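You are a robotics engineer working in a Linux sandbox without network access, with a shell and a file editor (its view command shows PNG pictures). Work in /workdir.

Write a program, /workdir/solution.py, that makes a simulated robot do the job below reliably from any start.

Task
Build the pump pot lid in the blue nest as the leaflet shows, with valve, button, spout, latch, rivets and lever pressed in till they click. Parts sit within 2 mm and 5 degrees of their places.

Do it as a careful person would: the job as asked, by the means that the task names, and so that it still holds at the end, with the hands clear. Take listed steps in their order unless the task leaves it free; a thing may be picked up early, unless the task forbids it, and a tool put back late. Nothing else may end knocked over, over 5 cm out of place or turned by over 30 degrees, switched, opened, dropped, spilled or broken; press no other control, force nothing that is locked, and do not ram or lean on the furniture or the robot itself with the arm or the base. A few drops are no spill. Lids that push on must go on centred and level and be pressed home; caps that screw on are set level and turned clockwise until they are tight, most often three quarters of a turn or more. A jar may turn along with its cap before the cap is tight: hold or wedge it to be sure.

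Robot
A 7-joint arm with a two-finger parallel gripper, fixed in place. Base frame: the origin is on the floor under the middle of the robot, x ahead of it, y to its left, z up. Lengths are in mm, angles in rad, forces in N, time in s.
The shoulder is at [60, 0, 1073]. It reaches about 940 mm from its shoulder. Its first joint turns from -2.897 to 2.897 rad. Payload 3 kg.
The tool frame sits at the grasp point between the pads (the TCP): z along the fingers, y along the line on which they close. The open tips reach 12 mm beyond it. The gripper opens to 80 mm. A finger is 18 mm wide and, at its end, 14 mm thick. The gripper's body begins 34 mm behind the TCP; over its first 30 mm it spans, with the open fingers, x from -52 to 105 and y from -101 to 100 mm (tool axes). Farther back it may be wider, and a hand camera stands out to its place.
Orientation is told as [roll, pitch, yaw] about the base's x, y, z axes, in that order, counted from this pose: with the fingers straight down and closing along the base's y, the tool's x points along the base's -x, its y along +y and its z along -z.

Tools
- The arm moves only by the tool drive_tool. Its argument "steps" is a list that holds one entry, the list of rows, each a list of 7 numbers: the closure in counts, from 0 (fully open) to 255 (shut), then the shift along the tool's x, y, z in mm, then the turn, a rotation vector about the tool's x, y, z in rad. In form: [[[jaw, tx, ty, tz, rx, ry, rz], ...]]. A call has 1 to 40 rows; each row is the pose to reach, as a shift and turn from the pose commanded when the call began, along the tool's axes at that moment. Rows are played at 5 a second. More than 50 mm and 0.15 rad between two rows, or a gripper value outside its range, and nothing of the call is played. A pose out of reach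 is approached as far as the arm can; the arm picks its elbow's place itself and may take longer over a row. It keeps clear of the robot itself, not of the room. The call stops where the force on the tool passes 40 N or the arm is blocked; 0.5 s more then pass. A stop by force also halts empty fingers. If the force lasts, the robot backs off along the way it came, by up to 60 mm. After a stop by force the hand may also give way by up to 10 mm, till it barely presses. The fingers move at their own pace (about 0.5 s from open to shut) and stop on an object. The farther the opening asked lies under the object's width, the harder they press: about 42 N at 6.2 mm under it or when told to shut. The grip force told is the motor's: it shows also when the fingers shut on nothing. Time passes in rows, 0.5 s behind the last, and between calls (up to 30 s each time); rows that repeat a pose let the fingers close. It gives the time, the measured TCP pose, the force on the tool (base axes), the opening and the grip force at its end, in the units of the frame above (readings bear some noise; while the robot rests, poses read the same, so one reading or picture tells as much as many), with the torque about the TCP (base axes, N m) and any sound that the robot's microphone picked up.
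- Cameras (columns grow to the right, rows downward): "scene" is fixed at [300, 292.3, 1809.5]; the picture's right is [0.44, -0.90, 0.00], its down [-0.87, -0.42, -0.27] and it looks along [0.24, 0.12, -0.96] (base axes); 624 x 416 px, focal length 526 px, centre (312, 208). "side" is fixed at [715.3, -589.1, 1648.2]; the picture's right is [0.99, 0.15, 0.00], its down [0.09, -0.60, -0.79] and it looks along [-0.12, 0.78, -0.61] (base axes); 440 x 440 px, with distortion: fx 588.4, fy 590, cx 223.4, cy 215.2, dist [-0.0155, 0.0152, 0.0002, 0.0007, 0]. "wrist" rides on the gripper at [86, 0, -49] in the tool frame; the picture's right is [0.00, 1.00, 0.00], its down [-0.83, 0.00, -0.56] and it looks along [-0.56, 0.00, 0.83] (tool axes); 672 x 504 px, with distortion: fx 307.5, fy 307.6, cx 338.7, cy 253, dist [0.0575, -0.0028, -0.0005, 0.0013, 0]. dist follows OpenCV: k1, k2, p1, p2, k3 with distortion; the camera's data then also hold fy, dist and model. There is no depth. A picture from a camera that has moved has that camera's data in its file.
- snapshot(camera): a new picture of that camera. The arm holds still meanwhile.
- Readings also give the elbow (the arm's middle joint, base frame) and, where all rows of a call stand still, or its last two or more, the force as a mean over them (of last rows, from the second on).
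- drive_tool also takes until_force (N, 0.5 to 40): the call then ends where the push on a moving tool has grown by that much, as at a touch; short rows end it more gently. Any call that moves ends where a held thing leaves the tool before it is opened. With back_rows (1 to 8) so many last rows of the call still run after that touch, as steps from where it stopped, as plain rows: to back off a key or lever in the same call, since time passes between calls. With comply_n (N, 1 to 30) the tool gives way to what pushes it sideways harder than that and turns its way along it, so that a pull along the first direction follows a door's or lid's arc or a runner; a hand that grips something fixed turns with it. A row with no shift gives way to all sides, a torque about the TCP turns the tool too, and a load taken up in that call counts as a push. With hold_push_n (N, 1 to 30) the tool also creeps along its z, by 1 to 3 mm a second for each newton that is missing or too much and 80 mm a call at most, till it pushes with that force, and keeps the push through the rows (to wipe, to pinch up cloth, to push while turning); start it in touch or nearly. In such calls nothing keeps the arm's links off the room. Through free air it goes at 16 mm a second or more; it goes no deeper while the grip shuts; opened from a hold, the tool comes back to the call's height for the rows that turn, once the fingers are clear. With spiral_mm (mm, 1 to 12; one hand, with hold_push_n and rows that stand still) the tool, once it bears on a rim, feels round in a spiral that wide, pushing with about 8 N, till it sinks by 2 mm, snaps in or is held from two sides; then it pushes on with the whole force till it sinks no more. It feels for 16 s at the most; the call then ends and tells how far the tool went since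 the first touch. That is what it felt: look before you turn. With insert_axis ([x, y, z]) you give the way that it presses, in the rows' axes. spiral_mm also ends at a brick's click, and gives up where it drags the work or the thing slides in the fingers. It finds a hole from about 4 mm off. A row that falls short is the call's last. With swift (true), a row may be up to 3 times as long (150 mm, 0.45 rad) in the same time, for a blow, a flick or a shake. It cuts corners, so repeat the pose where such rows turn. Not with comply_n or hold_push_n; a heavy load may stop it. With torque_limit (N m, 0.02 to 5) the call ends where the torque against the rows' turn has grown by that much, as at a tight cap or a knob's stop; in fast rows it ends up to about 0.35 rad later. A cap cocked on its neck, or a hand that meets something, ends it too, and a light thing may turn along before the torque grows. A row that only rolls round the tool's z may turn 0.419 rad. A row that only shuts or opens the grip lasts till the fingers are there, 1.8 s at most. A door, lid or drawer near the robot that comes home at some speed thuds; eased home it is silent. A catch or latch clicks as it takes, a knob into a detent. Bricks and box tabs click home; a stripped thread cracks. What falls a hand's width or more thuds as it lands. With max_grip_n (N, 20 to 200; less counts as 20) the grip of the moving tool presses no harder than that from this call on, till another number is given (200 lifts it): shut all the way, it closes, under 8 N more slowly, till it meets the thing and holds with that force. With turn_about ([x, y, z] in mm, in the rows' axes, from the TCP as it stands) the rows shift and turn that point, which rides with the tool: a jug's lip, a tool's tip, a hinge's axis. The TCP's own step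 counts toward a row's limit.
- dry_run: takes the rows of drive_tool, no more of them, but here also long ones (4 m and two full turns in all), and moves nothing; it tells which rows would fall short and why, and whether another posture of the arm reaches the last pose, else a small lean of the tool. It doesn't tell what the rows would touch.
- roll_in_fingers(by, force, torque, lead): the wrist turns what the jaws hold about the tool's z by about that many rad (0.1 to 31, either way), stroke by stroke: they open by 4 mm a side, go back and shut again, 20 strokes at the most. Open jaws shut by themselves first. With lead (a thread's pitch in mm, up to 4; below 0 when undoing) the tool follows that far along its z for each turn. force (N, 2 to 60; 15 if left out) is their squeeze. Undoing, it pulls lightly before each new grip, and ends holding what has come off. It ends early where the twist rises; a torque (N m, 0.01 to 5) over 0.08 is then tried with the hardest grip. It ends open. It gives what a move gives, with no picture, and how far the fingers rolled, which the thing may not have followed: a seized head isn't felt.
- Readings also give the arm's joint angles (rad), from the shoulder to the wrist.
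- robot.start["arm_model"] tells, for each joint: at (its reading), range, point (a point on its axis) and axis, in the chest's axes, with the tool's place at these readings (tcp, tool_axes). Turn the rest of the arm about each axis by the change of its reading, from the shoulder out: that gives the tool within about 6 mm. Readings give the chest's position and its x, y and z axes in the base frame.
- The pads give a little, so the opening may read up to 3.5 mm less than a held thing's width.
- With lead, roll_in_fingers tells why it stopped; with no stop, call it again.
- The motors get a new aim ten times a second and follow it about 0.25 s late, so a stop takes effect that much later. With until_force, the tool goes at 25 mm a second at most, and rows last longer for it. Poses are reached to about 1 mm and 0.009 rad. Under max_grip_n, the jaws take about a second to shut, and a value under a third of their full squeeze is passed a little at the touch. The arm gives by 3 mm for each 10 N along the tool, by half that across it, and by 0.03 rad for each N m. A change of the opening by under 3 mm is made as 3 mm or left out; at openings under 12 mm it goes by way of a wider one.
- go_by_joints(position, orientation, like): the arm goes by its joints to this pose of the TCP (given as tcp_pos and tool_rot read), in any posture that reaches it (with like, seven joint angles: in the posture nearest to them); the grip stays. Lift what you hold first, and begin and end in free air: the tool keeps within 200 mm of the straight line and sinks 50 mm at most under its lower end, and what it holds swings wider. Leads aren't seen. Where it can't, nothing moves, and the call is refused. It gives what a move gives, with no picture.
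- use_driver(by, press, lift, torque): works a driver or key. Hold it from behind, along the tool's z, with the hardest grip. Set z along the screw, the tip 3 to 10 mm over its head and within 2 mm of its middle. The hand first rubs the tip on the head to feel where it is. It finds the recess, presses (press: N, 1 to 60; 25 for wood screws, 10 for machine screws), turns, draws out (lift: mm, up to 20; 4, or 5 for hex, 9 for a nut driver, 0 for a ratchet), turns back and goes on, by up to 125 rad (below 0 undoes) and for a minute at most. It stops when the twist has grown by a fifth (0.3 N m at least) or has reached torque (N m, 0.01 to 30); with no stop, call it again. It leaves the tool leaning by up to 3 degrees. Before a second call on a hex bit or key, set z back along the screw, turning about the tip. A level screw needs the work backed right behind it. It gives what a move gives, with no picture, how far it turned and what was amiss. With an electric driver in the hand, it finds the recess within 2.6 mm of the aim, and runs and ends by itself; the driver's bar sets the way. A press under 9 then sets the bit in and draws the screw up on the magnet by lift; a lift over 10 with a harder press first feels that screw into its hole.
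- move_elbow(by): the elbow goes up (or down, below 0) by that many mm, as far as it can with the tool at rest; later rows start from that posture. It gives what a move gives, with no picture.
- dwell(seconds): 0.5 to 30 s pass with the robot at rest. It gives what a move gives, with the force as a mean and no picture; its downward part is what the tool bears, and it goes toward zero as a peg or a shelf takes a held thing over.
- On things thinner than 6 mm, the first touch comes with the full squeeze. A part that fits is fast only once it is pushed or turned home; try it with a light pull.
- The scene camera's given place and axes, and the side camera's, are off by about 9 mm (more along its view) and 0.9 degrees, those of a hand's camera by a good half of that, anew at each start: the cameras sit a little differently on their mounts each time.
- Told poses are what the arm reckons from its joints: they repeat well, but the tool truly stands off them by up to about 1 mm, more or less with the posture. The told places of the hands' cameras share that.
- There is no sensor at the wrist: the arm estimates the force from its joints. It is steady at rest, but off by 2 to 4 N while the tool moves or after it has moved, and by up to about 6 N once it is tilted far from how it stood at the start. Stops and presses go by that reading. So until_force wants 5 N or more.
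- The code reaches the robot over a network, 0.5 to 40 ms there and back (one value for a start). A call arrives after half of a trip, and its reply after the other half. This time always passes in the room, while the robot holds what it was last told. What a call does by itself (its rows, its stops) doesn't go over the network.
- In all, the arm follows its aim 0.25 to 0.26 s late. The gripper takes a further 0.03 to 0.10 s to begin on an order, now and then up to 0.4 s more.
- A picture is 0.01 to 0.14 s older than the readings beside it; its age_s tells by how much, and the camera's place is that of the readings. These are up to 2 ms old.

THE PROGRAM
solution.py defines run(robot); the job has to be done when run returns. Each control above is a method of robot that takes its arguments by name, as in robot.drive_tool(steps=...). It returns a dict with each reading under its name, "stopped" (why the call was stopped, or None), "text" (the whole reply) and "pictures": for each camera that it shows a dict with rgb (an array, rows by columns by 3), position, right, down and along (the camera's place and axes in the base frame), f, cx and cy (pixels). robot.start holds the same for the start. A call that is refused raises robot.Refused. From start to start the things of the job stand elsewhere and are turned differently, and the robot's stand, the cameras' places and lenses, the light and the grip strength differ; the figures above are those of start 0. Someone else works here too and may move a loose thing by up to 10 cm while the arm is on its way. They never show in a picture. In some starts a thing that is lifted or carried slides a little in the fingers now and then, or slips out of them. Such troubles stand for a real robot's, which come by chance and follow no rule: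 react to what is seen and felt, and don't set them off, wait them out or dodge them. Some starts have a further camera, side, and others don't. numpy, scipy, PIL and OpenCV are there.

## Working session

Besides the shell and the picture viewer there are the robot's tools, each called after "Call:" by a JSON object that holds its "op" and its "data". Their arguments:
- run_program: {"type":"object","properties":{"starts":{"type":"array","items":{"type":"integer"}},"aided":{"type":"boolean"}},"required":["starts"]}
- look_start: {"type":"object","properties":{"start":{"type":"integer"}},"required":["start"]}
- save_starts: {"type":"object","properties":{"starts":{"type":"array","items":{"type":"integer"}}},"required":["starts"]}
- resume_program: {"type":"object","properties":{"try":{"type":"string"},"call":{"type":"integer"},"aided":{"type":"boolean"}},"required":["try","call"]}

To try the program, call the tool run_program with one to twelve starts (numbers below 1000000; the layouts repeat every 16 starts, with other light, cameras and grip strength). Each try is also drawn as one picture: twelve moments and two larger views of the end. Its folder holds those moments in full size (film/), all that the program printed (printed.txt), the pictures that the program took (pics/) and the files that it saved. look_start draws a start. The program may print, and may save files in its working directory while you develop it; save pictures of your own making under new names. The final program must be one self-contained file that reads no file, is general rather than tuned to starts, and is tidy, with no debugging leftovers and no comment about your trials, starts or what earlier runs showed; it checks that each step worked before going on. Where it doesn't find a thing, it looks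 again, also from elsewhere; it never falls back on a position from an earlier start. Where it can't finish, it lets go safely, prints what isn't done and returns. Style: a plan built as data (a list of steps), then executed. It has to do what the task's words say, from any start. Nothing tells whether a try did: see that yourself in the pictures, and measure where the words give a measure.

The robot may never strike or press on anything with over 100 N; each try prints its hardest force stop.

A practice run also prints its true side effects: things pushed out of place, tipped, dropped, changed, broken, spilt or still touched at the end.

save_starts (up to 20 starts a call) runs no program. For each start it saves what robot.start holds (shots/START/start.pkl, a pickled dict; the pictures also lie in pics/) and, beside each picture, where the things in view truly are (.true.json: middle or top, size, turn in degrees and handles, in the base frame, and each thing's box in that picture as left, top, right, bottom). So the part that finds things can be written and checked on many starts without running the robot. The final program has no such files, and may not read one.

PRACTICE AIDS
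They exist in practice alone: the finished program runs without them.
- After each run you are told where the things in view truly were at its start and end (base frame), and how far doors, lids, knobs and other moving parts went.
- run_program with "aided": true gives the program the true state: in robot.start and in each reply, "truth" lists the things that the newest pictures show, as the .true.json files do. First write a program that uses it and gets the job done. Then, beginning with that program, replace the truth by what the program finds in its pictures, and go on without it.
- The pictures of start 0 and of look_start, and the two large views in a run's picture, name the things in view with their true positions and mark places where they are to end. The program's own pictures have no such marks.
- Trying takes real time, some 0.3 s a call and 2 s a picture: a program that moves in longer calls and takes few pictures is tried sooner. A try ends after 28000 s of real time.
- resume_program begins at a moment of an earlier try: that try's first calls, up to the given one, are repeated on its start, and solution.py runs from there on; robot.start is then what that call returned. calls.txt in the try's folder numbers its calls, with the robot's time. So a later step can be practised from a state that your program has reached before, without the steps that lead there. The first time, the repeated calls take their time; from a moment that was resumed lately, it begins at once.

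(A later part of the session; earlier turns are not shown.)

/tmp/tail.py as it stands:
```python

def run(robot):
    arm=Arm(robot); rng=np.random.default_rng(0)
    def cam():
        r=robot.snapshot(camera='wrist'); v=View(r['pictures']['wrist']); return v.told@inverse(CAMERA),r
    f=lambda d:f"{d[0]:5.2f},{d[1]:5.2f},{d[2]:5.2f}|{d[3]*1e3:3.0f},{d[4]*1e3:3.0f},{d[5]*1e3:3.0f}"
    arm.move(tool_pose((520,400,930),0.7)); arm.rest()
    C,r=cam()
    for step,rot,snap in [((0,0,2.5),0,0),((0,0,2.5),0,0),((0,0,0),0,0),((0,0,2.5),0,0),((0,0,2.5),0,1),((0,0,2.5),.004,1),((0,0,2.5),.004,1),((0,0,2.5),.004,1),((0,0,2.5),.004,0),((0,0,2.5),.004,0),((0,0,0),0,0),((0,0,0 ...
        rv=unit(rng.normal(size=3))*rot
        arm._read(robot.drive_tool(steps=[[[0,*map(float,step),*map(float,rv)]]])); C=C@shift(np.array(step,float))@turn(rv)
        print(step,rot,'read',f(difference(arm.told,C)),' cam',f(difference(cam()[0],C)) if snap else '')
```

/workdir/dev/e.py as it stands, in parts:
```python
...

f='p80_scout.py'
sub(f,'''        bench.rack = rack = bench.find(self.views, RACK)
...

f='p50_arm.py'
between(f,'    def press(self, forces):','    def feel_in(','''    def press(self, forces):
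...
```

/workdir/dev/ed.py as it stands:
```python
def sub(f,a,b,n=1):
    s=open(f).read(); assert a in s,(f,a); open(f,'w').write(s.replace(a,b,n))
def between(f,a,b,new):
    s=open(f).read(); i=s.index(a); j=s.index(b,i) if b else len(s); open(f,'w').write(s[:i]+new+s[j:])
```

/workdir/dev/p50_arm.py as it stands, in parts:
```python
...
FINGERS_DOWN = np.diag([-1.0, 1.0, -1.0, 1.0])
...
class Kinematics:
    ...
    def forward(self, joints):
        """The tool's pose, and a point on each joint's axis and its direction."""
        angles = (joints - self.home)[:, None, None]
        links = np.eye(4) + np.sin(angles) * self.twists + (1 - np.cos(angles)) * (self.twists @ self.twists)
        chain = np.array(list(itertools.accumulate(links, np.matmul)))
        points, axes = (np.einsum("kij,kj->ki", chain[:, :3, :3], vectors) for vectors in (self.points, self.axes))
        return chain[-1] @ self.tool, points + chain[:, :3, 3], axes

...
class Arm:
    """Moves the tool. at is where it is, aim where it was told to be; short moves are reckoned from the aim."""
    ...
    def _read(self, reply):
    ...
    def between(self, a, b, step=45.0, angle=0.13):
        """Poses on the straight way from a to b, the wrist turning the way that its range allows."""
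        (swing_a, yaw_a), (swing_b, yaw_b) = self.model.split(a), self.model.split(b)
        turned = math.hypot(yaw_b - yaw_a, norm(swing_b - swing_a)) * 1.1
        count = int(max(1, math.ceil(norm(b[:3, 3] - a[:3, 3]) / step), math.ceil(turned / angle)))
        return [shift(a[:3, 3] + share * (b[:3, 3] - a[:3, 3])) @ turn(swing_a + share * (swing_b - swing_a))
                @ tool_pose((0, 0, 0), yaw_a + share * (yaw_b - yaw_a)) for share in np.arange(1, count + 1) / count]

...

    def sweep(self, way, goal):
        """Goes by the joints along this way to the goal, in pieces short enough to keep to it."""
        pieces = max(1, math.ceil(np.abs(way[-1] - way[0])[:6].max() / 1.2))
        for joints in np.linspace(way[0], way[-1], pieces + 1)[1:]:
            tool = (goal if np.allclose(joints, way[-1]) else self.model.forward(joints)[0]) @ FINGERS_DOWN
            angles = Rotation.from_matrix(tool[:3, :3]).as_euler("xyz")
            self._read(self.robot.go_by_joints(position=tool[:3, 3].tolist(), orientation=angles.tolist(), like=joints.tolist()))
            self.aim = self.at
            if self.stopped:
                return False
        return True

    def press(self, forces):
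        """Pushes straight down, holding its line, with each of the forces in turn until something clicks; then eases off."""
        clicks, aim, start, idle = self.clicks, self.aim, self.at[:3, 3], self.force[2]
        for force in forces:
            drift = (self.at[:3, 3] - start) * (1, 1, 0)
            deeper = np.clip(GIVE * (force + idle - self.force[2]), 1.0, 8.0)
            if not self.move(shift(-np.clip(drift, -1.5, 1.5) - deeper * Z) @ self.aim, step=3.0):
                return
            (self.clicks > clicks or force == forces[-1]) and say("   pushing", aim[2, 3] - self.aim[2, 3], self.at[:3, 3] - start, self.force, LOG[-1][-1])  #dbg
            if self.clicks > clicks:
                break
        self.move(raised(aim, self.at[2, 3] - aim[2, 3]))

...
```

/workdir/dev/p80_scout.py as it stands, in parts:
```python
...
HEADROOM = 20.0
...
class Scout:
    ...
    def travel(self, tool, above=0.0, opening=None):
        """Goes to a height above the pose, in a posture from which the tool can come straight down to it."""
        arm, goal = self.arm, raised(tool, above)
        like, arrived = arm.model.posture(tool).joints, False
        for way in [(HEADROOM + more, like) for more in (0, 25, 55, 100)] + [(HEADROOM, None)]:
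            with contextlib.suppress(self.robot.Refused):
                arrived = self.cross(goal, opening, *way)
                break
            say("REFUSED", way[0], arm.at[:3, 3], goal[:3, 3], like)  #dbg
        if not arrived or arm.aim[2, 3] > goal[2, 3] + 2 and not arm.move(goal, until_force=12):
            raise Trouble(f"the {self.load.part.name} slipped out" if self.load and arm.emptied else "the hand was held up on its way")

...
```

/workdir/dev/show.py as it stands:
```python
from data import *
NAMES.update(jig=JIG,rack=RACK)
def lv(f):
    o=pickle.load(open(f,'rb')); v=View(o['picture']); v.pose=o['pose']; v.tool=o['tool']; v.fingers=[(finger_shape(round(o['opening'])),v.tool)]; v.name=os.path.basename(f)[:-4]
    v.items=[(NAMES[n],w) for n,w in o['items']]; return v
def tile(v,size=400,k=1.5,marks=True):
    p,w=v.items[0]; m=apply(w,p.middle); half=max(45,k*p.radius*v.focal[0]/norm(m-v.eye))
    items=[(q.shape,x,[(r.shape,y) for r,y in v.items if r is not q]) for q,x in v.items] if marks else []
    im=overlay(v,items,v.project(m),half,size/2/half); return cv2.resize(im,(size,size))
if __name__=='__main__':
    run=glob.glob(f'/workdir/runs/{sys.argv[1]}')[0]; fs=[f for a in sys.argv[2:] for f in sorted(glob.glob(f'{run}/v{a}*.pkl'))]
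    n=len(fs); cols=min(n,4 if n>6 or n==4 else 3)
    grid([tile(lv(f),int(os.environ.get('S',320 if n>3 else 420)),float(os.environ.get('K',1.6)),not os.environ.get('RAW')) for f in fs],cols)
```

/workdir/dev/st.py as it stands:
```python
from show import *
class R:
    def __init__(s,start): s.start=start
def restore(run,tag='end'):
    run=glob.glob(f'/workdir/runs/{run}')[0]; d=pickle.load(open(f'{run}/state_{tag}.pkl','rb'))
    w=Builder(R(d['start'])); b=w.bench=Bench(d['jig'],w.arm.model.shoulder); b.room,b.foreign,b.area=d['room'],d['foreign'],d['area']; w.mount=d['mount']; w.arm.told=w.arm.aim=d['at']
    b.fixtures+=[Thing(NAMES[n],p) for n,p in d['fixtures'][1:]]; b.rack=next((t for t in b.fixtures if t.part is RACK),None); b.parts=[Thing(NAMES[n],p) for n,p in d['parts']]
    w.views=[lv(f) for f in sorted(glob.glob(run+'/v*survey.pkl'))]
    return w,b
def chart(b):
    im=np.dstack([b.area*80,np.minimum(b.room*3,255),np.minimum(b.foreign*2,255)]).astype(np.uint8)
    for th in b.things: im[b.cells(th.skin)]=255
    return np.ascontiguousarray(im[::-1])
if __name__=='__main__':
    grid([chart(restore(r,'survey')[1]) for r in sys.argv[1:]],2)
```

Call:
{"op": "run_program", "data": {"starts": [24,23,30,18,21,26,17,20,29,28], "aided": true}}

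```text
start 24: the program ran to its end; ended at 1235 s after 864 calls; force stops 0; side effects: none; picture: runs/020_start24/film.png
truly, at the start (base frame, mm): black lid housing middle [260.0, 722.0, 779.0], turned 114.0 degrees; large steel spring middle [246.0, 526.0, 766.0], turned -98.0 degrees; white pump bellows middle [148.0, 554.0, 770.0], turned 20.0 degrees; blue lid cover middle [578.0, 450.0, 764.0], turned 73.0 degrees; green air valve middle [458.0, 352.0, 781.0], turned -45.0 degrees; grey pump button middle [118.0, 654.0, 764.0], turned 77.0 degrees; chrome spout middle [273.0, 435.0, 761.0], turned 110.0 degrees; red thumb latch middle [424.0, 253.0, 757.0], turned 65.0 degrees; white push rivet middle [589.0, 179.0, 756.0], turned 53.0 degrees; white push rivet middle [324.0, 523.0, 764.0], turned 16.0 degrees; white push rivet middle [650.0, 260.0, 756.0], turned 53.0 degrees; yellow lock lever middle [488.0, 320.0, 783.0], turned -45.0 degrees
truly, at the end (base frame, mm): black lid housing middle [390.0, 517.0, 791.0], turned -46.0 degrees; large steel spring middle [400.0, 527.0, 796.0], turned -106.0 degrees; white pump bellows middle [401.0, 526.0, 800.0], turned -4.0 degrees; blue lid cover middle [400.0, 526.0, 827.0], turned -46.0 degrees; green air valve middle [400.0, 526.0, 792.0], turned -66.0 degrees; grey pump button middle [401.0, 526.0, 828.0], turned 73.0 degrees; chrome spout middle [347.0, 475.0, 794.0], turned -47.0 degrees; red thumb latch middle [445.0, 570.0, 809.0], turned -46.0 degrees; white push rivet middle [441.0, 536.0, 822.0], turned 37.0 degrees; white push rivet middle [388.0, 486.0, 822.0], turned -52.0 degrees; white push rivet middle [371.0, 557.0, 822.0], turned 95.0 degrees; yellow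 lock lever middle [424.0, 491.0, 827.0], turned -46.0 degrees; leaflet middle [616.0, 713.0, 883.0], turned -45.0 degrees
Trying again, as the hand was held up on its way.
Trying again, as the hand was held up on its way.
Trying again, as the hand was held up on its way.
The lid is built.

start 23: the program ran to its end; ended at 1325 s after 923 calls; force stops 1, the hardest at 40 N; side effects: none; picture: runs/020_start23/film.png
truly, at the start (base frame, mm): black lid housing middle [253.0, 699.0, 779.0], turned 116.0 degrees; large steel spring middle [398.0, 653.0, 766.0], turned -32.0 degrees; white pump bellows middle [465.0, 572.0, 770.0], turned 22.0 degrees; blue lid cover middle [578.0, 418.0, 764.0], turned -176.0 degrees; green air valve middle [423.0, 317.0, 781.0], turned -45.0 degrees; grey pump button middle [307.0, 308.0, 764.0], turned -43.0 degrees; chrome spout middle [373.0, 233.0, 761.0], turned -102.0 degrees; red thumb latch middle [534.0, 125.0, 757.0], turned -48.0 degrees; white push rivet middle [393.0, 544.0, 764.0], turned 24.0 degrees; white push rivet middle [284.0, 531.0, 756.0], turned -42.0 degrees; white push rivet middle [362.0, 318.0, 756.0], turned -66.0 degrees; yellow lock lever middle [453.0, 285.0, 783.0], turned -45.0 degrees
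truly, at the end (base frame, mm): black lid housing middle [356.0, 482.0, 791.0], turned -45.0 degrees; large steel spring middle [364.0, 491.0, 796.0], turned -36.0 degrees; white pump bellows middle [365.0, 492.0, 800.0], turned 56.0 degrees; blue lid cover middle [366.0, 492.0, 827.0], turned -45.0 degrees; green air valve middle [365.0, 492.0, 792.0], turned -23.0 degrees; grey pump button middle [365.0, 492.0, 828.0], turned -9.0 degrees; chrome spout middle [313.0, 440.0, 794.0], turned -45.0 degrees; red thumb latch middle [410.0, 536.0, 809.0], turned -45.0 degrees; white push rivet middle [354.0, 451.0, 822.0], turned -128.0 degrees; white push rivet middle [335.0, 521.0, 822.0], turned -99.0 degrees; white push rivet middle [406.0, 502.0, 822.0], turned -98.0 degrees; yellow lock lever middle [390.0, 457.0, 827.0], turned -44.0 degrees; leaflet middle [585.0, 696.0, 883.0], turned -44.0 degrees
Trying again, as the bellows slipped out.
Trying again, as the button sits askew in the fingers.
Trying again, as the rivet slipped out.
The lid is built.

start 30: the program ran to its end; ended at 1081 s after 768 calls; force stops 0; side effects: none; picture: runs/020_start30/film.png
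truly, at the start (base frame, mm): black lid housing middle [206.0, 796.0, 779.0], turned -167.0 degrees; large steel spring middle [399.0, 436.0, 766.0], turned 35.0 degrees; white pump bellows middle [532.0, 733.0, 770.0], turned -115.0 degrees; blue lid cover middle [783.0, 481.0, 764.0], turned -43.0 degrees; green air valve middle [529.0, 423.0, 781.0], turned -45.0 degrees; grey pump button middle [369.0, 720.0, 764.0], turned -2.0 degrees; chrome spout middle [672.0, 345.0, 761.0], turned -106.0 degrees; red thumb latch middle [601.0, 573.0, 757.0], turned -87.0 degrees; white push rivet middle [639.0, 395.0, 756.0], turned 75.0 degrees; white push rivet middle [413.0, 599.0, 764.0], turned -127.0 degrees; white push rivet middle [608.0, 667.0, 756.0], turned -143.0 degrees; yellow lock lever middle [559.0, 391.0, 783.0], turned -45.0 degrees
truly, at the end (base frame, mm): black lid housing middle [461.0, 589.0, 791.0], turned -44.0 degrees; large steel spring middle [471.0, 598.0, 796.0], turned 32.0 degrees; white pump bellows middle [470.0, 598.0, 800.0], turned -149.0 degrees; blue lid cover middle [470.0, 598.0, 827.0], turned -45.0 degrees; green air valve middle [470.0, 598.0, 792.0], turned -64.0 degrees; grey pump button middle [470.0, 598.0, 828.0], turned 74.0 degrees; chrome spout middle [419.0, 546.0, 794.0], turned -43.0 degrees; red thumb latch middle [514.0, 643.0, 809.0], turned -44.0 degrees; white push rivet middle [440.0, 628.0, 822.0], turned 179.0 degrees; white push rivet middle [460.0, 558.0, 822.0], turned -111.0 degrees; white push rivet middle [511.0, 610.0, 822.0], turned 29.0 degrees; yellow lock lever middle [495.0, 563.0, 827.0], turned -45.0 degrees; leaflet middle [687.0, 814.0, 883.0], turned -48.0 degrees
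The lid is built.

start 18: the simulator could not run this start; take another

start 21: the program ran to its end; ended at 1658 s after 1155 calls; force stops 0; side effects: none; picture: runs/020_start21/film.png
truly, at the start (base frame, mm): black lid housing middle [313.0, 623.0, 779.0], turned 45.0 degrees; large steel spring middle [160.0, 668.0, 766.0], turned 106.0 degrees; white pump bellows middle [254.0, 766.0, 770.0], turned 103.0 degrees; blue lid cover middle [718.0, 382.0, 764.0], turned 114.0 degrees; green air valve middle [564.0, 317.0, 781.0], turned -45.0 degrees; grey pump button middle [468.0, 613.0, 764.0], turned 117.0 degrees; chrome spout middle [366.0, 420.0, 761.0], turned 133.0 degrees; red thumb latch middle [557.0, 174.0, 757.0], turned -64.0 degrees; white push rivet middle [632.0, 603.0, 756.0], turned -47.0 degrees; white push rivet middle [643.0, 114.0, 756.0], turned 63.0 degrees; white push rivet middle [746.0, 222.0, 756.0], turned 122.0 degrees; yellow lock lever middle [594.0, 285.0, 783.0], turned -45.0 degrees
truly, at the end (base frame, mm): black lid housing middle [496.0, 481.0, 791.0], turned -45.0 degrees; large steel spring middle [506.0, 491.0, 796.0], turned 120.0 degrees; white pump bellows middle [506.0, 490.0, 800.0], turned 57.0 degrees; blue lid cover middle [506.0, 490.0, 827.0], turned -45.0 degrees; green air valve middle [506.0, 491.0, 792.0], turned -6.0 degrees; grey pump button middle [506.0, 490.0, 828.0], turned 129.0 degrees; chrome spout middle [454.0, 439.0, 794.0], turned -45.0 degrees; red thumb latch middle [550.0, 535.0, 809.0], turned -45.0 degrees; white push rivet middle [546.0, 501.0, 822.0], turned 60.0 degrees; white push rivet middle [476.0, 521.0, 822.0], turned -176.0 degrees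; white push rivet middle [495.0, 450.0, 822.0], turned -50.0 degrees; yellow lock lever middle [531.0, 456.0, 827.0], turned -45.0 degrees; leaflet middle [752.0, 700.0, 883.0], turned -48.0 degrees
Trying again, as the hand was held up on its way.
Trying again, as the hand was held up on its way.
Trying again, as the hand was held up on its way.
Trying again, as the hand was held up on its way.
Trying again, as the hand was held up on its way.
Trying again, as the hand was held up on its way.
Trying again, as the hand was held up on its way.
Trying again, as the hand was held up on its way.
Trying again, as the hand was held up on its way.
Trying again, as the hand was held up on its way.
Trying again, as the latch slipped out.
Trying again, as the rivet isn't where it was.
Trying again, as the hand was held up on its way.
Trying again, as the latch slipped out.
The lid is built.

start 26: the program ran to its end; ended at 3564 s after 1711 calls; force stops 1, the hardest at 42 N; side effects: pl rivet on the floor; picture: runs/020_start26/film.png
truly, at the start (base frame, mm): black lid housing middle [352.0, 730.0, 779.0], turned 44.0 degrees; large steel spring middle [144.0, 706.0, 766.0], turned -78.0 degrees; white pump bellows middle [311.0, 608.0, 770.0], turned -117.0 degrees; blue lid cover middle [597.0, 479.0, 764.0], turned -58.0 degrees; green air valve middle [564.0, 387.0, 781.0], turned -45.0 degrees; grey pump button middle [605.0, 630.0, 764.0], turned 144.0 degrees; chrome spout middle [714.0, 377.0, 761.0], turned -54.0 degrees; red thumb latch middle [672.0, 561.0, 757.0], turned -91.0 degrees; white push rivet middle [456.0, 624.0, 756.0], turned -1.0 degrees; white push rivet middle [450.0, 335.0, 756.0], turned -171.0 degrees;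 white push rivet middle [679.0, 622.0, 756.0], turned -175.0 degrees; yellow lock lever middle [595.0, 355.0, 783.0], turned -45.0 degrees; red plug middle [-35.0, 846.0, 757.0], turned -136.0 degrees; yellow plug middle [-3.0, 878.0, 757.0], turned -136.0 degrees
truly, at the end (base frame, mm): black lid housing middle [497.0, 553.0, 791.0], turned -45.0 degrees; large steel spring middle [507.0, 563.0, 796.0], turned -103.0 degrees; white pump bellows middle [506.0, 563.0, 800.0], turned -123.0 degrees; blue lid cover middle [506.0, 563.0, 827.0], turned -46.0 degrees; green air valve middle [506.0, 563.0, 792.0], turned -26.0 degrees; grey pump button middle [506.0, 563.0, 828.0], turned 58.0 degrees; chrome spout middle [454.0, 511.0, 794.0], turned -45.0 degrees; red thumb latch middle [551.0, 607.0, 809.0], turned -45.0 degrees; white push rivet middle [744.0, 384.0, 6.0], turned -77.0 degrees; white push rivet middle [598.0, 303.0, 786.0], turned 65.0 degrees; white push rivet middle [536.0, 359.0, 778.0], turned -155.0 degrees; yellow lock lever middle [595.0, 355.0, 783.0], turned -45.0 degrees; leaflet middle [732.0, 783.0, 883.0], turned -42.0 degrees
Trying again, as the rivet isn't where it was.
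Trying again, as the rivet isn't where it was.
Trying again, as the rivet isn't where it was.
Trying again, as the rivet isn't where it was.
Trying again, as the rivet isn't where it was.
Trying again, as the rivet isn't where it was.
Trying again, as the rivet isn't where it was.
Trying again, as the rivet isn't where it was.
Trying again, as the rivet isn't where it was.
Trying again, as the rivet isn't where it was.
Trying again, as the rivet isn't where it was.
Trying again, as the rivet isn't where it was.
Trying again, as the rivet isn't where it was.
Trying again, as the rivet isn't where it was.
Trying again, as the rivet isn't where it was.
Trying again, as the rivet isn't where it was.
Trying again, as the rivet isn't where it was.
Trying again, as the fingers didn't get the rivet.
Stopped, as there is no way to take the rivet. Not done: rivet, rivet, rivet, lever.

start 17: the program ran to its end; ended at 2864 s after 1869 calls; force stops 0; side effects: none; picture: runs/020_start17/film.png
truly, at the start (base frame, mm): black lid housing middle [279.0, 816.0, 779.0], turned -59.0 degrees; large steel spring middle [191.0, 631.0, 766.0], turned 67.0 degrees; white pump bellows middle [247.0, 589.0, 770.0], turned -42.0 degrees; blue lid cover middle [674.0, 504.0, 764.0], turned 137.0 degrees; green air valve middle [494.0, 458.0, 781.0], turned -45.0 degrees; grey pump button middle [507.0, 582.0, 764.0], turned -148.0 degrees; chrome spout middle [486.0, 303.0, 761.0], turned -91.0 degrees; red thumb latch middle [512.0, 330.0, 757.0], turned 50.0 degrees; white push rivet middle [611.0, 289.0, 756.0], turned -45.0 degrees; white push rivet middle [503.0, 501.0, 756.0], turned -103.0 degrees; white push rivet middle [532.0, 654.0, 756.0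], turned -89.0 degrees; yellow lock lever middle [524.0, 426.0, 783.0], turned -45.0 degrees
truly, at the end (base frame, mm): black lid housing middle [425.0, 624.0, 791.0], turned -44.0 degrees; large steel spring middle [435.0, 634.0, 796.0], turned 61.0 degrees; white pump bellows middle [435.0, 634.0, 800.0], turned -46.0 degrees; blue lid cover middle [434.0, 634.0, 827.0], turned -44.0 degrees; green air valve middle [435.0, 634.0, 792.0], turned -44.0 degrees; grey pump button middle [435.0, 634.0, 828.0], turned -152.0 degrees; chrome spout middle [384.0, 581.0, 794.0], turned -43.0 degrees; red thumb latch middle [478.0, 679.0, 809.0], turned -44.0 degrees; white push rivet middle [425.0, 593.0, 822.0], turned 46.0 degrees; white push rivet middle [405.0, 663.0, 822.0], turned -73.0 degrees; white push rivet middle [475.0, 645.0, 822.0], turned -131.0 degrees; yellow lock lever middle [460.0, 599.0, 827.0], turned -43.0 degrees; leaflet middle [675.0, 854.0, 883.0], turned -53.0 degrees
Trying again, as the spout isn't where it was.
Trying again, as the hand was held up on its way.
Trying again, as the hand was held up on its way.
Trying again, as the hand was held up on its way.
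Trying again, as the hand was held up on its way.
Trying again, as the hand was held up on its way.
Trying again, as the hand was held up on its way.
Trying again, as the hand was held up on its way.
Trying again, as the hand was held up on its way.
Trying again, as the hand was held up on its way.
Trying again, as the hand was held up on its way.
Trying again, as the hand was held up on its way.
Trying again, as the hand was held up on its way.
Trying again, as the hand was held up on its way.
Trying again, as the hand was held up on its way.
Trying again, as the hand was held up on its way.
Trying again, as the hand was held up on its way.
Trying again, as the hand was held up on its way.
Trying again, as the hand was held up on its way.
Trying again, as the hand was held up on its way.
Trying again, as the hand was held up on its way.
Trying again, as the hand was held up on its way.
Trying again, as the hand was held up on its way.
Trying again, as the hand was held up on its way.
Trying again, as the hand was held up on its way.
Trying again, as the hand was held up on its way.
The lid is built.

start 20: the program ran to its end; ended at 1411 s after 855 calls; force stops 0; side effects: none; picture: runs/020_start20/film.png
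truly, at the start (base frame, mm): black lid housing middle [412.0, 657.0, 779.0], turned -43.0 degrees; large steel spring middle [181.0, 550.0, 766.0], turned -27.0 degrees; white pump bellows middle [297.0, 501.0, 770.0], turned -67.0 degrees; blue lid cover middle [686.0, 383.0, 764.0], turned 4.0 degrees; green air valve middle [529.0, 281.0, 781.0], turned -45.0 degrees; grey pump button middle [271.0, 592.0, 764.0], turned 134.0 degrees; chrome spout middle [352.0, 337.0, 761.0], turned 33.0 degrees; red thumb latch middle [619.0, 257.0, 757.0], turned 23.0 degrees; white push rivet middle [596.0, 539.0, 756.0], turned -1.0 degrees; white push rivet middle [405.0, 456.0, 764.0], turned -139.0 degrees; white push rivet middle [672.0, 190.0, 756.0], turned -38.0 degrees; yellow lock lever middle [559.0, 249.0, 783.0], turned -45.0 degrees; red plug middle [-70.0, 740.0, 757.0], turned -136.0 degrees; yellow plug middle [-38.0, 772.0, 757.0], turned -136.0 degrees
truly, at the end (base frame, mm): black lid housing middle [461.0, 446.0, 791.0], turned -46.0 degrees; large steel spring middle [471.0, 456.0, 796.0], turned -30.0 degrees; white pump bellows middle [472.0, 456.0, 800.0], turned -71.0 degrees; blue lid cover middle [471.0, 456.0, 827.0], turned -46.0 degrees; green air valve middle [471.0, 456.0, 792.0], turned -71.0 degrees; grey pump button middle [472.0, 456.0, 828.0], turned 130.0 degrees; chrome spout middle [418.0, 405.0, 794.0], turned -46.0 degrees; red thumb latch middle [516.0, 500.0, 809.0], turned -46.0 degrees; white push rivet middle [460.0, 415.0, 822.0], turned -89.0 degrees; white push rivet middle [442.0, 486.0, 822.0], turned 145.0 degrees; white push rivet middle [512.0, 466.0, 822.0], turned -91.0 degrees; yellow lock lever middle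 [495.0, 421.0, 827.0], turned -45.0 degrees; leaflet middle [694.0, 694.0, 883.0], turned -49.0 degrees
Trying again, as the spout slipped out.
The lid is built.

start 29: the simulator could not run this start; take another

start 28: the program ran to its end; ended at 2573 s after 1475 calls; force stops 0; side effects: none; picture: runs/020_start28/film.png
truly, at the start (base frame, mm): black lid housing middle [485.0, 678.0, 779.0], turned 102.0 degrees; large steel spring middle [416.0, 461.0, 766.0], turned 70.0 degrees; white pump bellows middle [191.0, 650.0, 770.0], turned 174.0 degrees; blue lid cover middle [717.0, 484.0, 764.0], turned 66.0 degrees; green air valve middle [599.0, 352.0, 781.0], turned -45.0 degrees; grey pump button middle [316.0, 544.0, 764.0], turned -119.0 degrees; chrome spout middle [482.0, 335.0, 761.0], turned 112.0 degrees; red thumb latch middle [813.0, 337.0, 757.0], turned -60.0 degrees; white push rivet middle [501.0, 398.0, 756.0], turned -135.0 degrees; white push rivet middle [573.0, 429.0, 756.0], turned -78.0 degrees; white push rivet middle [631.0, 375.0, 756.0], turned -155.0 degrees; yellow lock lever middle [630.0, 320.0, 783.0], turned -45.0 degrees
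truly, at the end (base frame, mm): black lid housing middle [532.0, 518.0, 791.0], turned -45.0 degrees; large steel spring middle [541.0, 528.0, 796.0], turned 105.0 degrees; white pump bellows middle [541.0, 528.0, 800.0], turned -172.0 degrees; blue lid cover middle [541.0, 527.0, 827.0], turned -45.0 degrees; green air valve middle [541.0, 528.0, 792.0], turned -3.0 degrees; grey pump button middle [541.0, 528.0, 828.0], turned -125.0 degrees; chrome spout middle [489.0, 476.0, 794.0], turned -44.0 degrees; red thumb latch middle [585.0, 572.0, 809.0], turned -45.0 degrees; white push rivet middle [531.0, 487.0, 822.0], turned -6.0 degrees; white push rivet middle [582.0, 539.0, 822.0], turned 61.0 degrees; white push rivet middle [511.0, 557.0, 822.0], turned -141.0 degrees; yellow lock lever middle [566.0, 492.0, 827.0], turned -44.0 degrees; leaflet middle [755.0, 745.0, 883.0], turned -46.0 degrees
Trying again, as the rivet isn't where it was.
Trying again, as the rivet isn't where it was.
Trying again, as the rivet isn't where it was.
Trying again, as the rivet isn't where it was.
Trying again, as the rivet isn't where it was.
Trying again, as the fingers met something at the rivet.
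Trying again, as the fingers met something at the rivet.
Trying again, as the fingers met something at the rivet.
Trying again, as the fingers met something at the rivet.
Trying again, as the fingers met something at the rivet.
Trying again, as the fingers met something at the rivet.
Trying again, as the fingers met something at the rivet.
Trying again, as the fingers met something at the rivet.
Trying again, as the fingers met something at the rivet.
Trying again, as the fingers met something at the rivet.
Trying again, as the fingers met something at the rivet.
Trying again, as the fingers met something at the rivet.
Trying again, as the fingers met something at the rivet.
Trying again, as the fingers met something at the rivet.
Trying again, as the fingers met something at the rivet.
Trying again, as the fingers met something at the rivet.
Trying again, as the fingers met something at the rivet.
Trying again, as the fingers met something at the rivet.
Trying again, as the fingers met something at the rivet.
Trying again, as the fingers met something at the rivet.
Trying again, as the fingers met something at the rivet.
Trying again, as the fingers met something at the rivet.
Trying again, as the fingers met something at the rivet.
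Trying again, as the fingers met something at the rivet.
Trying again, as the fingers met something at the rivet.
Trying again, as the fingers met something at the rivet.
The lid is built.
```

```bash
cd /workdir/runs; for r in 24 21 17; do echo "== $r"; grep -B3 "held up" 020_start$r/say.txt | cut -c1-140 | head -14; grep -v "\[\]$" 020_start$r/log.txt | grep -v -E "heard|touch'\]$" | cut -c1-330 | head -4; done
```

```text
== 24
REFUSED 45.00 [580.7 168.7 861.0] [426.7 313.3 820.7] [0.6 0.4 .00 2.4 2.2 0.6 -2.8]
REFUSED 75.00 [581.5 167.7 891.1] [426.7 313.3 820.7] [0.6 0.4 .00 2.4 2.2 0.6 -2.8]
REFUSED 120.00 [581.2 167.6 935.8] [426.7 313.3 820.7] [0.6 0.4 .00 2.4 2.2 0.6 -2.8]
TROUBLE the hand was held up on its way
--
REFUSED 45.00 [582.8 167.4 860.5] [427.0 314.2 820.6] [0.6 0.4 .00 2.4 2.2 0.6 -2.8]
REFUSED 75.00 [583.3 167.1 892.2] [427.0 314.2 820.6] [0.6 0.4 .00 2.4 2.2 0.6 -2.8]
REFUSED 120.00 [582.6 166.4 936.1] [427.0 314.2 820.6] [0.6 0.4 .00 2.4 2.2 0.6 -2.8]
TROUBLE the hand was held up on its way
--
REFUSED 45.00 [582.6 167.3 861.0] [427.0 314.5 820.4] [0.6 0.4 .00 2.4 2.2 0.6 -2.8]
REFUSED 75.00 [582.7 167.1 892.5] [427.0 314.5 820.4] [0.6 0.4 .00 2.4 2.2 0.6 -2.8]
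REFUSED 120.00 [582.1 166.5 936.3] [427.0 314.5 820.4] [0.6 0.4 .00 2.4 2.2 0.6 -2.8]
TROUBLE the hand was held up on its way
136.6 [549.6 227.6 795.3] [0.3, 0.7, 2.6] 32.2 [0.2, 0.64, 0.06, 1.93, 0.65, 1.08, -2.56] ['the tool went since the first touch: [-2.2, 0.9, -19.6]', 'stopped in row 2: it sank and bears again, or is held from two sides']
469.7 [457.7 286.3 795.3] [0.5, 1.1, 1.0] 11.5 [0.43, 0.42, 0.05, 2.38, 1.58, 0.7, -2.64] ['the tool went since the first touch: [-1.1, 2.2, -8.8]', 'stopped in row 2: it sank and bears again, or is held from two sides']
519.5 [439.2 300.8 840.9] [0.6, 0.7, 0.4] 11.5 [-0.61, 0.8, 1.11, 2.26, 2.84, -0.02, 2.09] ['out of reach, approached as far as the arm can: row 3 (row 3: joint 5, 7 at its end (1 is at the shoulder); short by 10.0 mm and 0.105 rad)']
520.5 [440.  299.4 851. ] [0.0, 0.7, 0.5] 11.5 [-0.64, 0.79, 1.14, 2.26, 2.84, -0.05, 2.09] ['out of reach, approached as far as the arm can: row 1 (row 1: joint 5, 7 at its end (1 is at the shoulder); short by 24.0 mm and 0.0 rad)']
== 21
REFUSED 45.00 [303.8 474.2 877.6] [622.1 240.6 832.8] [0.4 0.6 .00 2.0 2.3 0.3 -2.6]
REFUSED 75.00 [304.4 473.4 908.2] [622.1 240.6 832.8] [0.4 0.6 .00 2.0 2.3 0.3 -2.6]
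REFUSED 120.00 [304.5 473.8 952.7] [622.1 240.6 832.8] [0.4 0.6 .00 2.0 2.3 0.3 -2.6]
TROUBLE the hand was held up on its way
--
REFUSED 45.00 [304.9 476.5 876.1] [621.8 240.4 830.4] [0.4 0.6 .00 2.0 2.3 0.3 -2.6]
REFUSED 75.00 [304.7 475.8 905.2] [621.8 240.4 830.4] [0.4 0.6 .00 2.0 2.3 0.3 -2.6]
REFUSED 120.00 [304.1 475.9 949.8] [621.8 240.4 830.4] [0.4 0.6 .00 2.0 2.3 0.3 -2.6]
TROUBLE the hand was held up on its way
--
REFUSED 45.00 [304.7 474.7 878.4] [622.2 240.8 833.2] [0.4 0.6 .00 2.0 2.3 0.3 -2.6]
REFUSED 75.00 [304.9 474.4 908.2] [622.2 240.8 833.2] [0.4 0.6 .00 2.0 2.3 0.3 -2.6]
REFUSED 120.00 [304.7 474.5 953.4] [622.2 240.8 833.2] [0.4 0.6 .00 2.0 2.3 0.3 -2.6]
TROUBLE the hand was held up on its way
185.8 [559.3 286.4 873.5] [-0.4, 0.8, 1.0] 23.0 [-0.37, 0.64, 0.88, 2.0, 2.84, -0.07, 2.09] ['out of reach, approached as far as the arm can: row 8 (row 8: joint 5, 7 at its end (1 is at the shoulder); short by 9.0 mm and 0.105 rad)']
238.4 [557.6 285.9 870.7] [0.1, 1.3, 1.4] 23.4 [-0.37, 0.64, 0.88, 2.01, 2.85, -0.06, 2.08] ['out of reach, approached as far as the arm can: row 8 (row 8: joint 5, 7 at its end (1 is at the shoulder); short by 9.0 mm and 0.105 rad)']
290.5 [559.3 286.9 872.7] [-0.4, 0.8, 0.6] 23.2 [-0.37, 0.64, 0.88, 2.0, 2.84, -0.07, 2.09] ['out of reach, approached as far as the arm can: row 8 (row 8: joint 5, 7 at its end (1 is at the shoulder); short by 9.0 mm and 0.105 rad)']
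342.7 [559.1 286.7 869.4] [-0.5, 1.1, 1.8] 23.4 [-0.37, 0.66, 0.88, 2.0, 2.83, -0.08, 2.09] ['out of reach, approached as far as the arm can: row 8 (row 8: joint 5, 7 at its end (1 is at the shoulder); short by 8.0 mm and 0.105 rad)']
== 17
REFUSED 45.00 [311.6 508.0 863.7] [463.0 421.2 819.2] [0.7 0.5 .00 2.2 2.4 0.8 0.3]
REFUSED 75.00 [311.0 508.1 894.4] [463.0 421.2 819.2] [0.7 0.5 .00 2.2 2.4 0.8 0.3]
REFUSED 120.00 [311.1 507.9 938.1] [463.0 421.2 819.2] [0.7 0.5 .00 2.2 2.4 0.8 0.3]
TROUBLE the hand was held up on its way
--
REFUSED 45.00 [575.5 225.6 858.8] [463.1 421.9 819.8] [0.8 0.5 .00 2.1 2.2 0.4 -2.6]
REFUSED 75.00 [575.4 225.7 889.5] [463.1 421.9 819.8] [0.8 0.5 .00 2.1 2.2 0.4 -2.6]
REFUSED 120.00 [575.5 225.5 934.5] [463.1 421.9 819.8] [0.8 0.5 .00 2.1 2.2 0.4 -2.6]
TROUBLE the hand was held up on its way
--
REFUSED 45.00 [579.7 227.7 859.2] [463.1 421.8 820.2] [0.8 0.5 .00 2.1 2.2 0.4 -2.6]
REFUSED 75.00 [579.7 227.4 890.1] [463.1 421.8 820.2] [0.8 0.5 .00 2.1 2.2 0.4 -2.6]
REFUSED 120.00 [579.5 226.4 933.9] [463.1 421.8 820.2] [0.8 0.5 .00 2.1 2.2 0.4 -2.6]
TROUBLE the hand was held up on its way
363.2 [452.9 428.5 833.8] [-1.2, -2.5, 2.8] 11.5 [-0.22, 0.99, 0.83, 2.4, -0.43, -0.57, -3.64] ['out of reach, approached as far as the arm can: row 4 (row 4: joint 6, 7 at its end (1 is at the shoulder); short by 3.0 mm and 0.052 rad)']
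748.0 [478.2 395.1 847.7] [0.1, -3.8, 2.8] 11.5 [-0.24, 0.81, 0.96, 1.98, 2.84, -0.08, 2.09] ['out of reach, approached as far as the arm can: row 2 (row 2: joint 5, 7 at its end (1 is at the shoulder); short by 4.0 mm and 0.035 rad)']
748.9 [480.  393.3 870.5] [3.8, -3.2, 4.4] 11.5 [-0.28, 0.78, 1.0, 1.98, 2.84, -0.12, 2.09] ['out of reach, approached as far as the arm can: row 1 (row 1: joint 5, 7 at its end (1 is at the shoulder); short by 13.0 mm and 0.017 rad)']
749.8 [481.1 392.  890.8] [2.4, -3.4, 2.9] 11.5 [-0.32, 0.78, 1.06, 1.97, 2.85, -0.16, 2.09] ['out of reach, approached as far as the arm can: row 1 (row 1: joint 5, 7 at its end (1 is at the shoulder); short by 22.0 mm and 0.017 rad)']
```

```bash
cd /workdir/runs; grep -n -i -m6 "refus" 020_start24/calls.txt | cut -c1-400; awk '$0 ~ /go_by/' 020_start24/calls.txt | sed -n 1,2p | cut -c1-300; grep -B8 -m1 "REFUSED 20" 020_start24/say.txt | cut -c1-170; grep -B9 -m1 "^519.5" 020_start24/log.txt | cut -c1-150; grep -c REFUSED 0{19,20}_*/say.txt | paste -sd' '
```

```text
1 3.5 s go_by_joints
4 6.3 s go_by_joints
 near [-0.7 -0.2] [.03 .02]
 down [0.2 0.3 14.3] [-0.2 .10 3.4] ['stopped in row 3: touch']
 FEEL [-1.0 2.7 5.7] [0.5 1.1 1.0] ['since the first touch: [-1.1, 2.2, -8.8]', 'd bears again, or is held from two sides']
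inspect rivet 61 [(0.47, 2), (0.67, 1), (0.67, 1), (0.54, 332)] err [-0.7 -0.2 0.4]
inspect rivet 63 [(0.83, 0)] err [.00 -0.2 0.6]
 move rivet 3.63 w 13 lean 45 -45 short 6.64 RACK
 hover 65 0.79 [-0.5 -0.5 .04]
 grip 11.50 13 [-.03 .05 0.6]
REFUSED 20.00 [581.5 167.8 836.7] [426.7 313.3 820.7] [0.6 0.4 .00 2.4 2.2 0.6 -2.8]
504.5 [580.6 169.2 774.4] [0.7, 0.5, 1.3] 19.2 [0.25, 0.54, 0.02, 2.22, 2.12, 0.52, 0.45] []
505.8 [581.4 168.8 767.2] [-0.2, 0.5, 0.8] 19.2 [0.25, 0.56, 0.02, 2.21, 2.13, 0.52, 0.44] []
506.7 [581.3 168.8 767.2] [-0.3, 0.5, 0.8] 11.5 [0.25, 0.56, 0.02, 2.21, 2.13, 0.52, 0.44] []
508.4 [581.  168.3 796.4] [0.2, 0.1, -1.1] 11.5 [0.25, 0.48, 0.03, 2.25, 2.07, 0.5, 0.51] []
509.3 [581.5 167.8 836.7] [0.1, 0.9, -0.8] 11.5 [0.24, 0.37, 0.04, 2.29, 1.98, 0.47, 0.63] []
510.2 [580.7 168.7 861. ] [1.2, -0.2, 1.1] 11.5 [0.24, 0.31, 0.06, 2.32, 1.92, 0.45, 0.7] []
511.1 [581.5 167.7 891.1] [-0.6, -0.3, 1.1] 11.5 [0.23, 0.23, 0.06, 2.35, 1.82, 0.43, 0.81] []
512.1 [581.2 167.6 935.8] [0.7, -0.8, 0.9] 11.5 [0.24, 0.12, 0.07, 2.38, 1.67, 0.42, 0.99] []
518.4 [452.9 289.2 850.5] [0.5, -1.1, -0.2] 11.5 [-0.62, 0.74, 1.14, 2.26, 2.68, -0.04, 2.06] []
519.5 [439.2 300.8 840.9] [0.6, 0.7, 0.4] 11.5 [-0.61, 0.8, 1.11, 2.26, 2.84, -0.02, 2.09] ['out of reach, approached as far as the arm can: row 3 (ro
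019_start13/say.txt:0 019_start15/say.txt:0 019_start6/say.txt:0 019_start7/say.txt:0 019_start8/say.txt:8 019_start9/say.txt:0 020_start17/say.txt:200 020_start18/say.txt:0 020_start20/say.txt:4 020_start21/say.txt:52 020_start23/say.txt:0 020_start24/say.txt:20 020_start26/say.txt:2 020_start28/say.txt:0 020_start29/say.txt:0 020_start30/say.txt:4
```

```bash
cd /workdir/runs; grep -E " (508.4|509.3) s" 020_start24/calls.txt; cd ../dev; cat tail_j.py | head -40; cat build.sh; python3 - <<'E'
from st import *
w,b=restore('020_start24','survey'); m=w.arm.model; print(m.low,m.high)
E
```

```text
341 508.4 s drive_tool
342 509.3 s drive_tool


def run(robot):
    import random
    random.seed(1)
    arm = Arm(robot); m = arm.model; rows = []
    while len(rows) < 110:
        place = m.shoulder * (1, 1, 0) + polar(random.uniform(480, 640), random.uniform(0.3, 1.0)) + Z * 980
        T = tool_pose(place, random.uniform(-3.2, 3.2), random.choice((-0.8, -0.8, 0.8, 1.1, 0.0)))
        P = m.posture(T)
        if P.margin < 0.1: continue
        j0, j = arm.joints, P.joints; t0 = arm.reply["t"]
        rot = Rotation.from_matrix((T @ FINGERS_DOWN)[:3, :3]).as_euler("xyz")
        try:
            r = robot.go_by_joints(position=T[:3, 3].tolist(), orientation=rot.tolist(), like=j.tolist())
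            arm._read(r); arm.aim = arm.at
            rows.append((j0, j, arm.joints, r["t"] - t0, arm.stopped, difference(arm.at, T)))
        except robot.Refused as e:
            rows.append((j0, j, None, str(e), None, None))
    pickle.dump(rows, open("rows.pkl", "wb"))
    print(sum(r[2] is None for r in rows))
#!/bin/bash
# usage: build.sh tail.py
cd /workdir/dev
cat p[0-9][0-9]_*.py "$@" > ../solution.py
python -c "compile(open('/workdir/solution.py').read(),'s','exec')" && wc -l ../solution.py
[-2.86234 -1.72788 -2.86234  0.10472 -2.86234 -0.57596 -3.64774] [2.86234 1.72788 2.86234 3.03687 2.86234 3.12414 2.07694]
```

```bash
cd /workdir/dev; cat > tail_j.py <<'E'


def run(robot):
    arm = Arm(robot); m = arm.model; j0 = arm.joints.copy(); j1 = np.array([0.6, 0.35, 0, 2.45, 2.1, 0.55, -2.7])
    def go(j, tag):
        T = m.forward(j)[0]; rot = Rotation.from_matrix((T @ FINGERS_DOWN)[:3, :3]).as_euler("xyz")
        try:
            r = robot.go_by_joints(position=T[:3, 3].tolist(), orientation=rot.tolist(), like=j.tolist()); arm._read(r); arm.aim = arm.at
            print(tag, "ok", np.round(arm.joints - j, 2).tolist(), np.round(T[:3, 3])); return True
        except robot.Refused as e:
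            print(tag, "REFUSED", str(e)[:300], np.round(T[:3, 3])); return False
    go(j1, "whole")
    for s in (0.25, 0.5, 0.75, 1.0):
        go(j0 + s * (j1 - j0), s)
    go(j0, "back")
E
./build.sh tail_j.py
```

```text
2147 ../solution.py
```

Call:
{"op": "resume_program", "data": {"try": "020_start24", "call": 342, "aided": true}}

```text
start 24: the program ran to its end; ended at 517 s after 6 calls; force stops 0; side effects: pl rivet is still touched; pl rivet is still touched; picture: runs/021_start24/film.png
truly, at the start (base frame, mm): black lid housing middle [260.0, 722.0, 779.0], turned 114.0 degrees; large steel spring middle [246.0, 526.0, 766.0], turned -98.0 degrees; white pump bellows middle [148.0, 554.0, 770.0], turned 20.0 degrees; blue lid cover middle [578.0, 450.0, 764.0], turned 73.0 degrees; green air valve middle [458.0, 352.0, 781.0], turned -45.0 degrees; grey pump button middle [118.0, 654.0, 764.0], turned 77.0 degrees; chrome spout middle [273.0, 435.0, 761.0], turned 110.0 degrees; red thumb latch middle [424.0, 253.0, 757.0], turned 65.0 degrees; white push rivet middle [589.0, 179.0, 756.0], turned 53.0 degrees; white push rivet middle [324.0, 523.0, 764.0], turned 16.0 degrees; white push rivet middle [650.0, 260.0, 756.0], turned 53.0 degrees; yellow lock lever middle [488.0, 320.0, 783.0], turned -45.0 degrees
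truly, at the end (base frame, mm): black lid housing middle [260.0, 722.0, 779.0], turned 114.0 degrees; large steel spring middle [246.0, 526.0, 766.0], turned -98.0 degrees; white pump bellows middle [148.0, 554.0, 770.0], turned 20.0 degrees; blue lid cover middle [578.0, 450.0, 764.0], turned 73.0 degrees; green air valve middle [458.0, 352.0, 781.0], turned -45.0 degrees; grey pump button middle [118.0, 654.0, 764.0], turned 77.0 degrees; chrome spout middle [547.0, 232.0, 774.0], turned -45.0 degrees; red thumb latch middle [530.0, 290.0, 784.0], turned -45.0 degrees; white push rivet middle [446.0, 307.0, 803.0], turned -108.0 degrees; white push rivet middle [486.0, 268.0, 778.0], turned -99.0 degrees; white push rivet middle [447.0, 300.0, 785.0], turned 35.0 degrees; yellow lock lever middle [488.0, 320.0, 783.0], turned -45.0 degrees; leaflet middle [616.0, 713.0, 883.0], turned -45.0 degrees
whole REFUSED it found no way there; nothing moved [442. 296. 803.]
0.25 ok [0.02, -0.0, -0.02, 0.0, -0.0, 0.01, 0.01] [551. 207. 827.]
0.5 ok [0.01, 0.0, -0.01, 0.0, 0.0, 0.01, 0.0] [517. 241. 819.]
0.75 ok [0.04, -0.0, -0.04, 0.0, -0.0, 0.01, 0.01] [480. 271. 811.]
1.0 ok [0.02, -0.02, -0.02, 0.01, -0.01, 0.01, 0.01] [442. 296. 803.]
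back REFUSED it found no way there; nothing moved [583. 169. 836.]
```

```bash
cd /workdir/dev; python3 - <<'E'
from ed import *
between('p50_arm.py','    def sweep(self, way, goal):','    def press(','''    def sweep(self, way, goal):
        """Goes by the joints along this way to the goal, in pieces short enough to keep to it and to be accepted."""
        pieces = max(1, math.ceil(np.abs(way[-1] - way[0])[:6].max() / 1.2))
        reached, *stops = np.linspace(way[0], way[-1], pieces + 1)
        while stops:
            tool = (goal if len(stops) == 1 else self.model.forward(stops[0])[0]) @ FINGERS_DOWN
            angles = Rotation.from_matrix(tool[:3, :3]).as_euler("xyz")
            try:
                self._read(self.robot.go_by_joints(position=tool[:3, 3].tolist(), orientation=angles.tolist(),
                                                   like=stops[0].tolist()))
            except self.robot.Refused:
                if np.abs(stops[0] - reached).max() < 0.5:
                    raise
                stops.insert(0, (reached + stops[0]) / 2)
                continue
            reached, self.aim = stops.pop(0), self.at
            if self.stopped:
                return False
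        return True

''')
sub('p80_scout.py','for way in [(HEADROOM + more, like) for more in (0, 25, 55, 100)] + [(HEADROOM, None)]:','for way in ((HEADROOM, like), (HEADROOM + 60, like), (HEADROOM, None)):')
E
cd /workdir/runs; grep -n -E "rivet|hover|TROUBLE|SETBACK|FEEL|GONE|search" 020_start26/say.txt | awk '/move rivet|inspect rivet/{f=1} f' | cut -c1-150 | head -64
```

```text
53:inspect rivet 42 [(0.86, 0)] err [-0.5 1.0 0.7]
54: move rivet 1.10 w 13 lean 0 0 short 0.00 ASIDE
55: hover 44 0.85 [-.04 .07 -.01]
60:inspect rivet 46 [(0.87, 1)] err [-0.5 0.9 0.6]
61: move rivet 3.44 w 13 lean -25 65 short 6.03 RACK
62: hover 48 0.80 [-.09 .02 .07]
70:inspect rivet 51 [(0.04, 1), (0.1, 15), (0.83, 53), (0.47, 274)] err [-.10 0.7 0.7]
71:inspect rivet 53 [(0.87, 0)] err [-.10 0.7 0.7]
72: move rivet 0.94 w 24.20 lean 0 0 short 0.00 ASIDE
73: hover 55 0.91 [-.12 0.2 .05]
78:inspect rivet 57 [(0.85, 1)] err [-.10 1.3 0.5]
79: move rivet 3.54 w 13 lean -25 65 short 6.03 RACK
80: hover 59 0.80 [-0.2 -.01 .07]
88:inspect rivet 62 [(0.16, 2), (0.14, 2)] err [-2.6 3.5 -8.6]
89:search rivet 0.60
90:inspect rivet 66 [(0.39, 0), (0.39, 3), (0.45, 27)] err [-20.8 175.1 8.8]
91:search rivet 0.55
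92:inspect rivet 68 [(0.21, 1), (0.33, 3), (0.49, 66), (0.48, 93)] err [-12.9 167.3 8.6]
93:search rivet 0.44
94:inspect rivet 70 [(0.46, 2), (0.34, 15), (0.53, 282), (0.48, 2)] err [-129.1 188.2 0.7]
95:search rivet 0.57
96:inspect rivet 76 [(0.23, 1), (0.4, 8), (0.5, 24), (0.44, 7)] err [-21.0 175.7 8.6]
97: move rivet 0.96 w 24.20 lean -5 -5 short 0.07 ASIDE
98: hover 78 0.25 [-0.3 -.06 -.09]
99:TROUBLE the rivet isn't where it was
100:inspect rivet 79 [(0.37, 1), (0.43, 10), (0.44, 8)] err [-14.9 170.2 7.5]
101:search rivet 0.71
102:inspect rivet 83 [(0.34, 6), (0.22, 9), (0.59, 166), (0.44, 9)] err [4.6 160.2 8.7]
103:search rivet 0.56
104:inspect rivet 89 [(0.3, 1), (0.44, 10), (0.5, 27), (0.43, 8)] err [-21.0 175.3 8.9]
105: move rivet 0.96 w 24.20 lean -5 -5 short 0.07 ASIDE
106: hover 91 0.25 [-0.2 -.04 -.07]
107:TROUBLE the rivet isn't where it was
108:inspect rivet 92 [(0.35, 1), (0.44, 8), (0.5, 472), (0.46, 15)] err [307.9 -64.2 -30.3]
109:inspect rivet 94 [(0.05, 2), (0.03, 12)] err [309.5 -64.8 -30.3]
110:search rivet 0.69
111:inspect rivet 98 [(0.19, 1), (0.31, 5), (0.78, 163), (0.59, 283)] err [1.1 152.7 8.7]
112:search rivet 0.58
113:inspect rivet 104 [(0.33, 9), (0.39, 8), (0.52, 24), (0.44, 14)] err [-20.7 175.6 8.7]
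114: move rivet 0.96 w 24.20 lean -5 -5 short 0.07 ASIDE
115: hover 106 0.23 [-0.3 .08 -.07]
116:TROUBLE the rivet isn't where it was
117:inspect rivet 107 [(0.39, 1), (0.49, 8), (0.49, 15)] err [-15.0 170.1 8.3]
118: move rivet 1.06 w 24.20 lean 5 5 short 0.00 ASIDE
119: hover 109 0.21 [-.05 0.4 -.06]
120:TROUBLE the rivet isn't where it was
121:inspect rivet 110 [(0.32, 1), (0.38, 8)] err [-14.1 178.6 8.5]
122:search rivet 0.68
123:inspect rivet 114 [(0.3, 4), (0.26, 9), (0.66, 161), (0.44, 281)] err [0.8 152.1 14.3]
124:search rivet 0.57
125:inspect rivet 116 [(0.46, 2), (0.4, 11), (0.55, 11), (0.53, 33)] err [-5.1 160.0 14.2]
126: move rivet 2.63 w 6 lean -35 35 short 0.00 ASIDE
127: hover 118 0.27 [-.05 .07 .05]
128:TROUBLE the rivet isn't where it was
129:inspect rivet 119 [(0.33, 3), (0.39, 7), (0.54, 271), (0.41, 11)] err [-267.7 224.3 0.7]
130:inspect rivet 121 [(0.08, 1)] err [-268.3 224.9 0.6]
131:search rivet 0.66
132:inspect rivet 125 [(0.23, 1), (0.2, 8), (0.71, 162), (0.43, 281)] err [0.9 153.0 8.7]
133:search rivet 0.60
134:inspect rivet 127 [(0.35, 0), (0.43, 3), (0.56, 26)] err [-20.6 175.4 8.7]
135: move rivet 0.96 w 24.20 lean -5 -5 short 0.07 ASIDE
136: hover 129 0.25 [-0.6 0.2 -.11]
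137:TROUBLE the rivet isn't where it was
138:inspect rivet 130 [(0.37, 1), (0.44, 8), (0.47, 8)] err [-15.0 169.9 8.3]
```

```bash
cd /workdir/dev; sed -n 79,87p ../runs/020_start26/say.txt | cut -c1-150; K=3.5 python3 show.py 020_start26 060 061 062 063 076 077 098 099; grep -n "heard" ../runs/020_start26/log.txt | cut -c1-150 | head
```

```text
 move rivet 3.54 w 13 lean -25 65 short 6.03 RACK
 hover 59 0.80 [-0.2 -.01 .07]
 grip 11.40 13 [0.3 0.2 -.07]
 load 60 0.64 [0.4 -.04 -5.4] [.01 .06 .00] err [2.3 -.10 -4.3]
 base 0.97 [-.12 -.01 .06 -.00 -.00 -.00]
 load 61 0.76 [0.3 0.2 -8.0] [.01 .01 .00] err [2.5 1.2 -11.9]
 base 0.98 [.03 0.2 .12 -.00 -.00 -.00]
 near [0.2 .12] [-0.2 -.12]
 down [0.2 -0.2 6.8] [-1.1 2.7 -1.8] []
832:2011.7 [585.8 294.4 844.7] [-4.5, -2.5, -4.7] 19.4 [0.41, 0.46, 0.03, 2.21, 2.4, 0.66, 0.34] ['heard: thud, thud']
1095:3021.6 [506.3 563.9 804.2] [-3.7, -7.3, 22.1] 16.3 [0.86, 0.87, 0.04, 1.46, -0.05, 0.81, -1.43] ['heard: snap']
1183:3183.9 [506.5 563.8 835.3] [-1.7, -1.2, 14.7] 48.6 [0.87, 0.82, 0.03, 1.47, -0.01, 0.86, -1.44] ['heard: snap']
1219:3243.7 [553.  610.  823.7] [1.4, 0.9, 17.3] 23.2 [0.87, 1.04, 0.05, 1.1, -0.12, 0.93, -2.95] ['heard: snap']
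1252:3325.2 [455.4 514.2 814.9] [-4.4, -6.7, 6.9] 20.9 [0.88, 0.66, 0.04, 1.81, -0.02, 0.68, 0.15] ['heard: snap', 'stopped in row 1: the force on the
```

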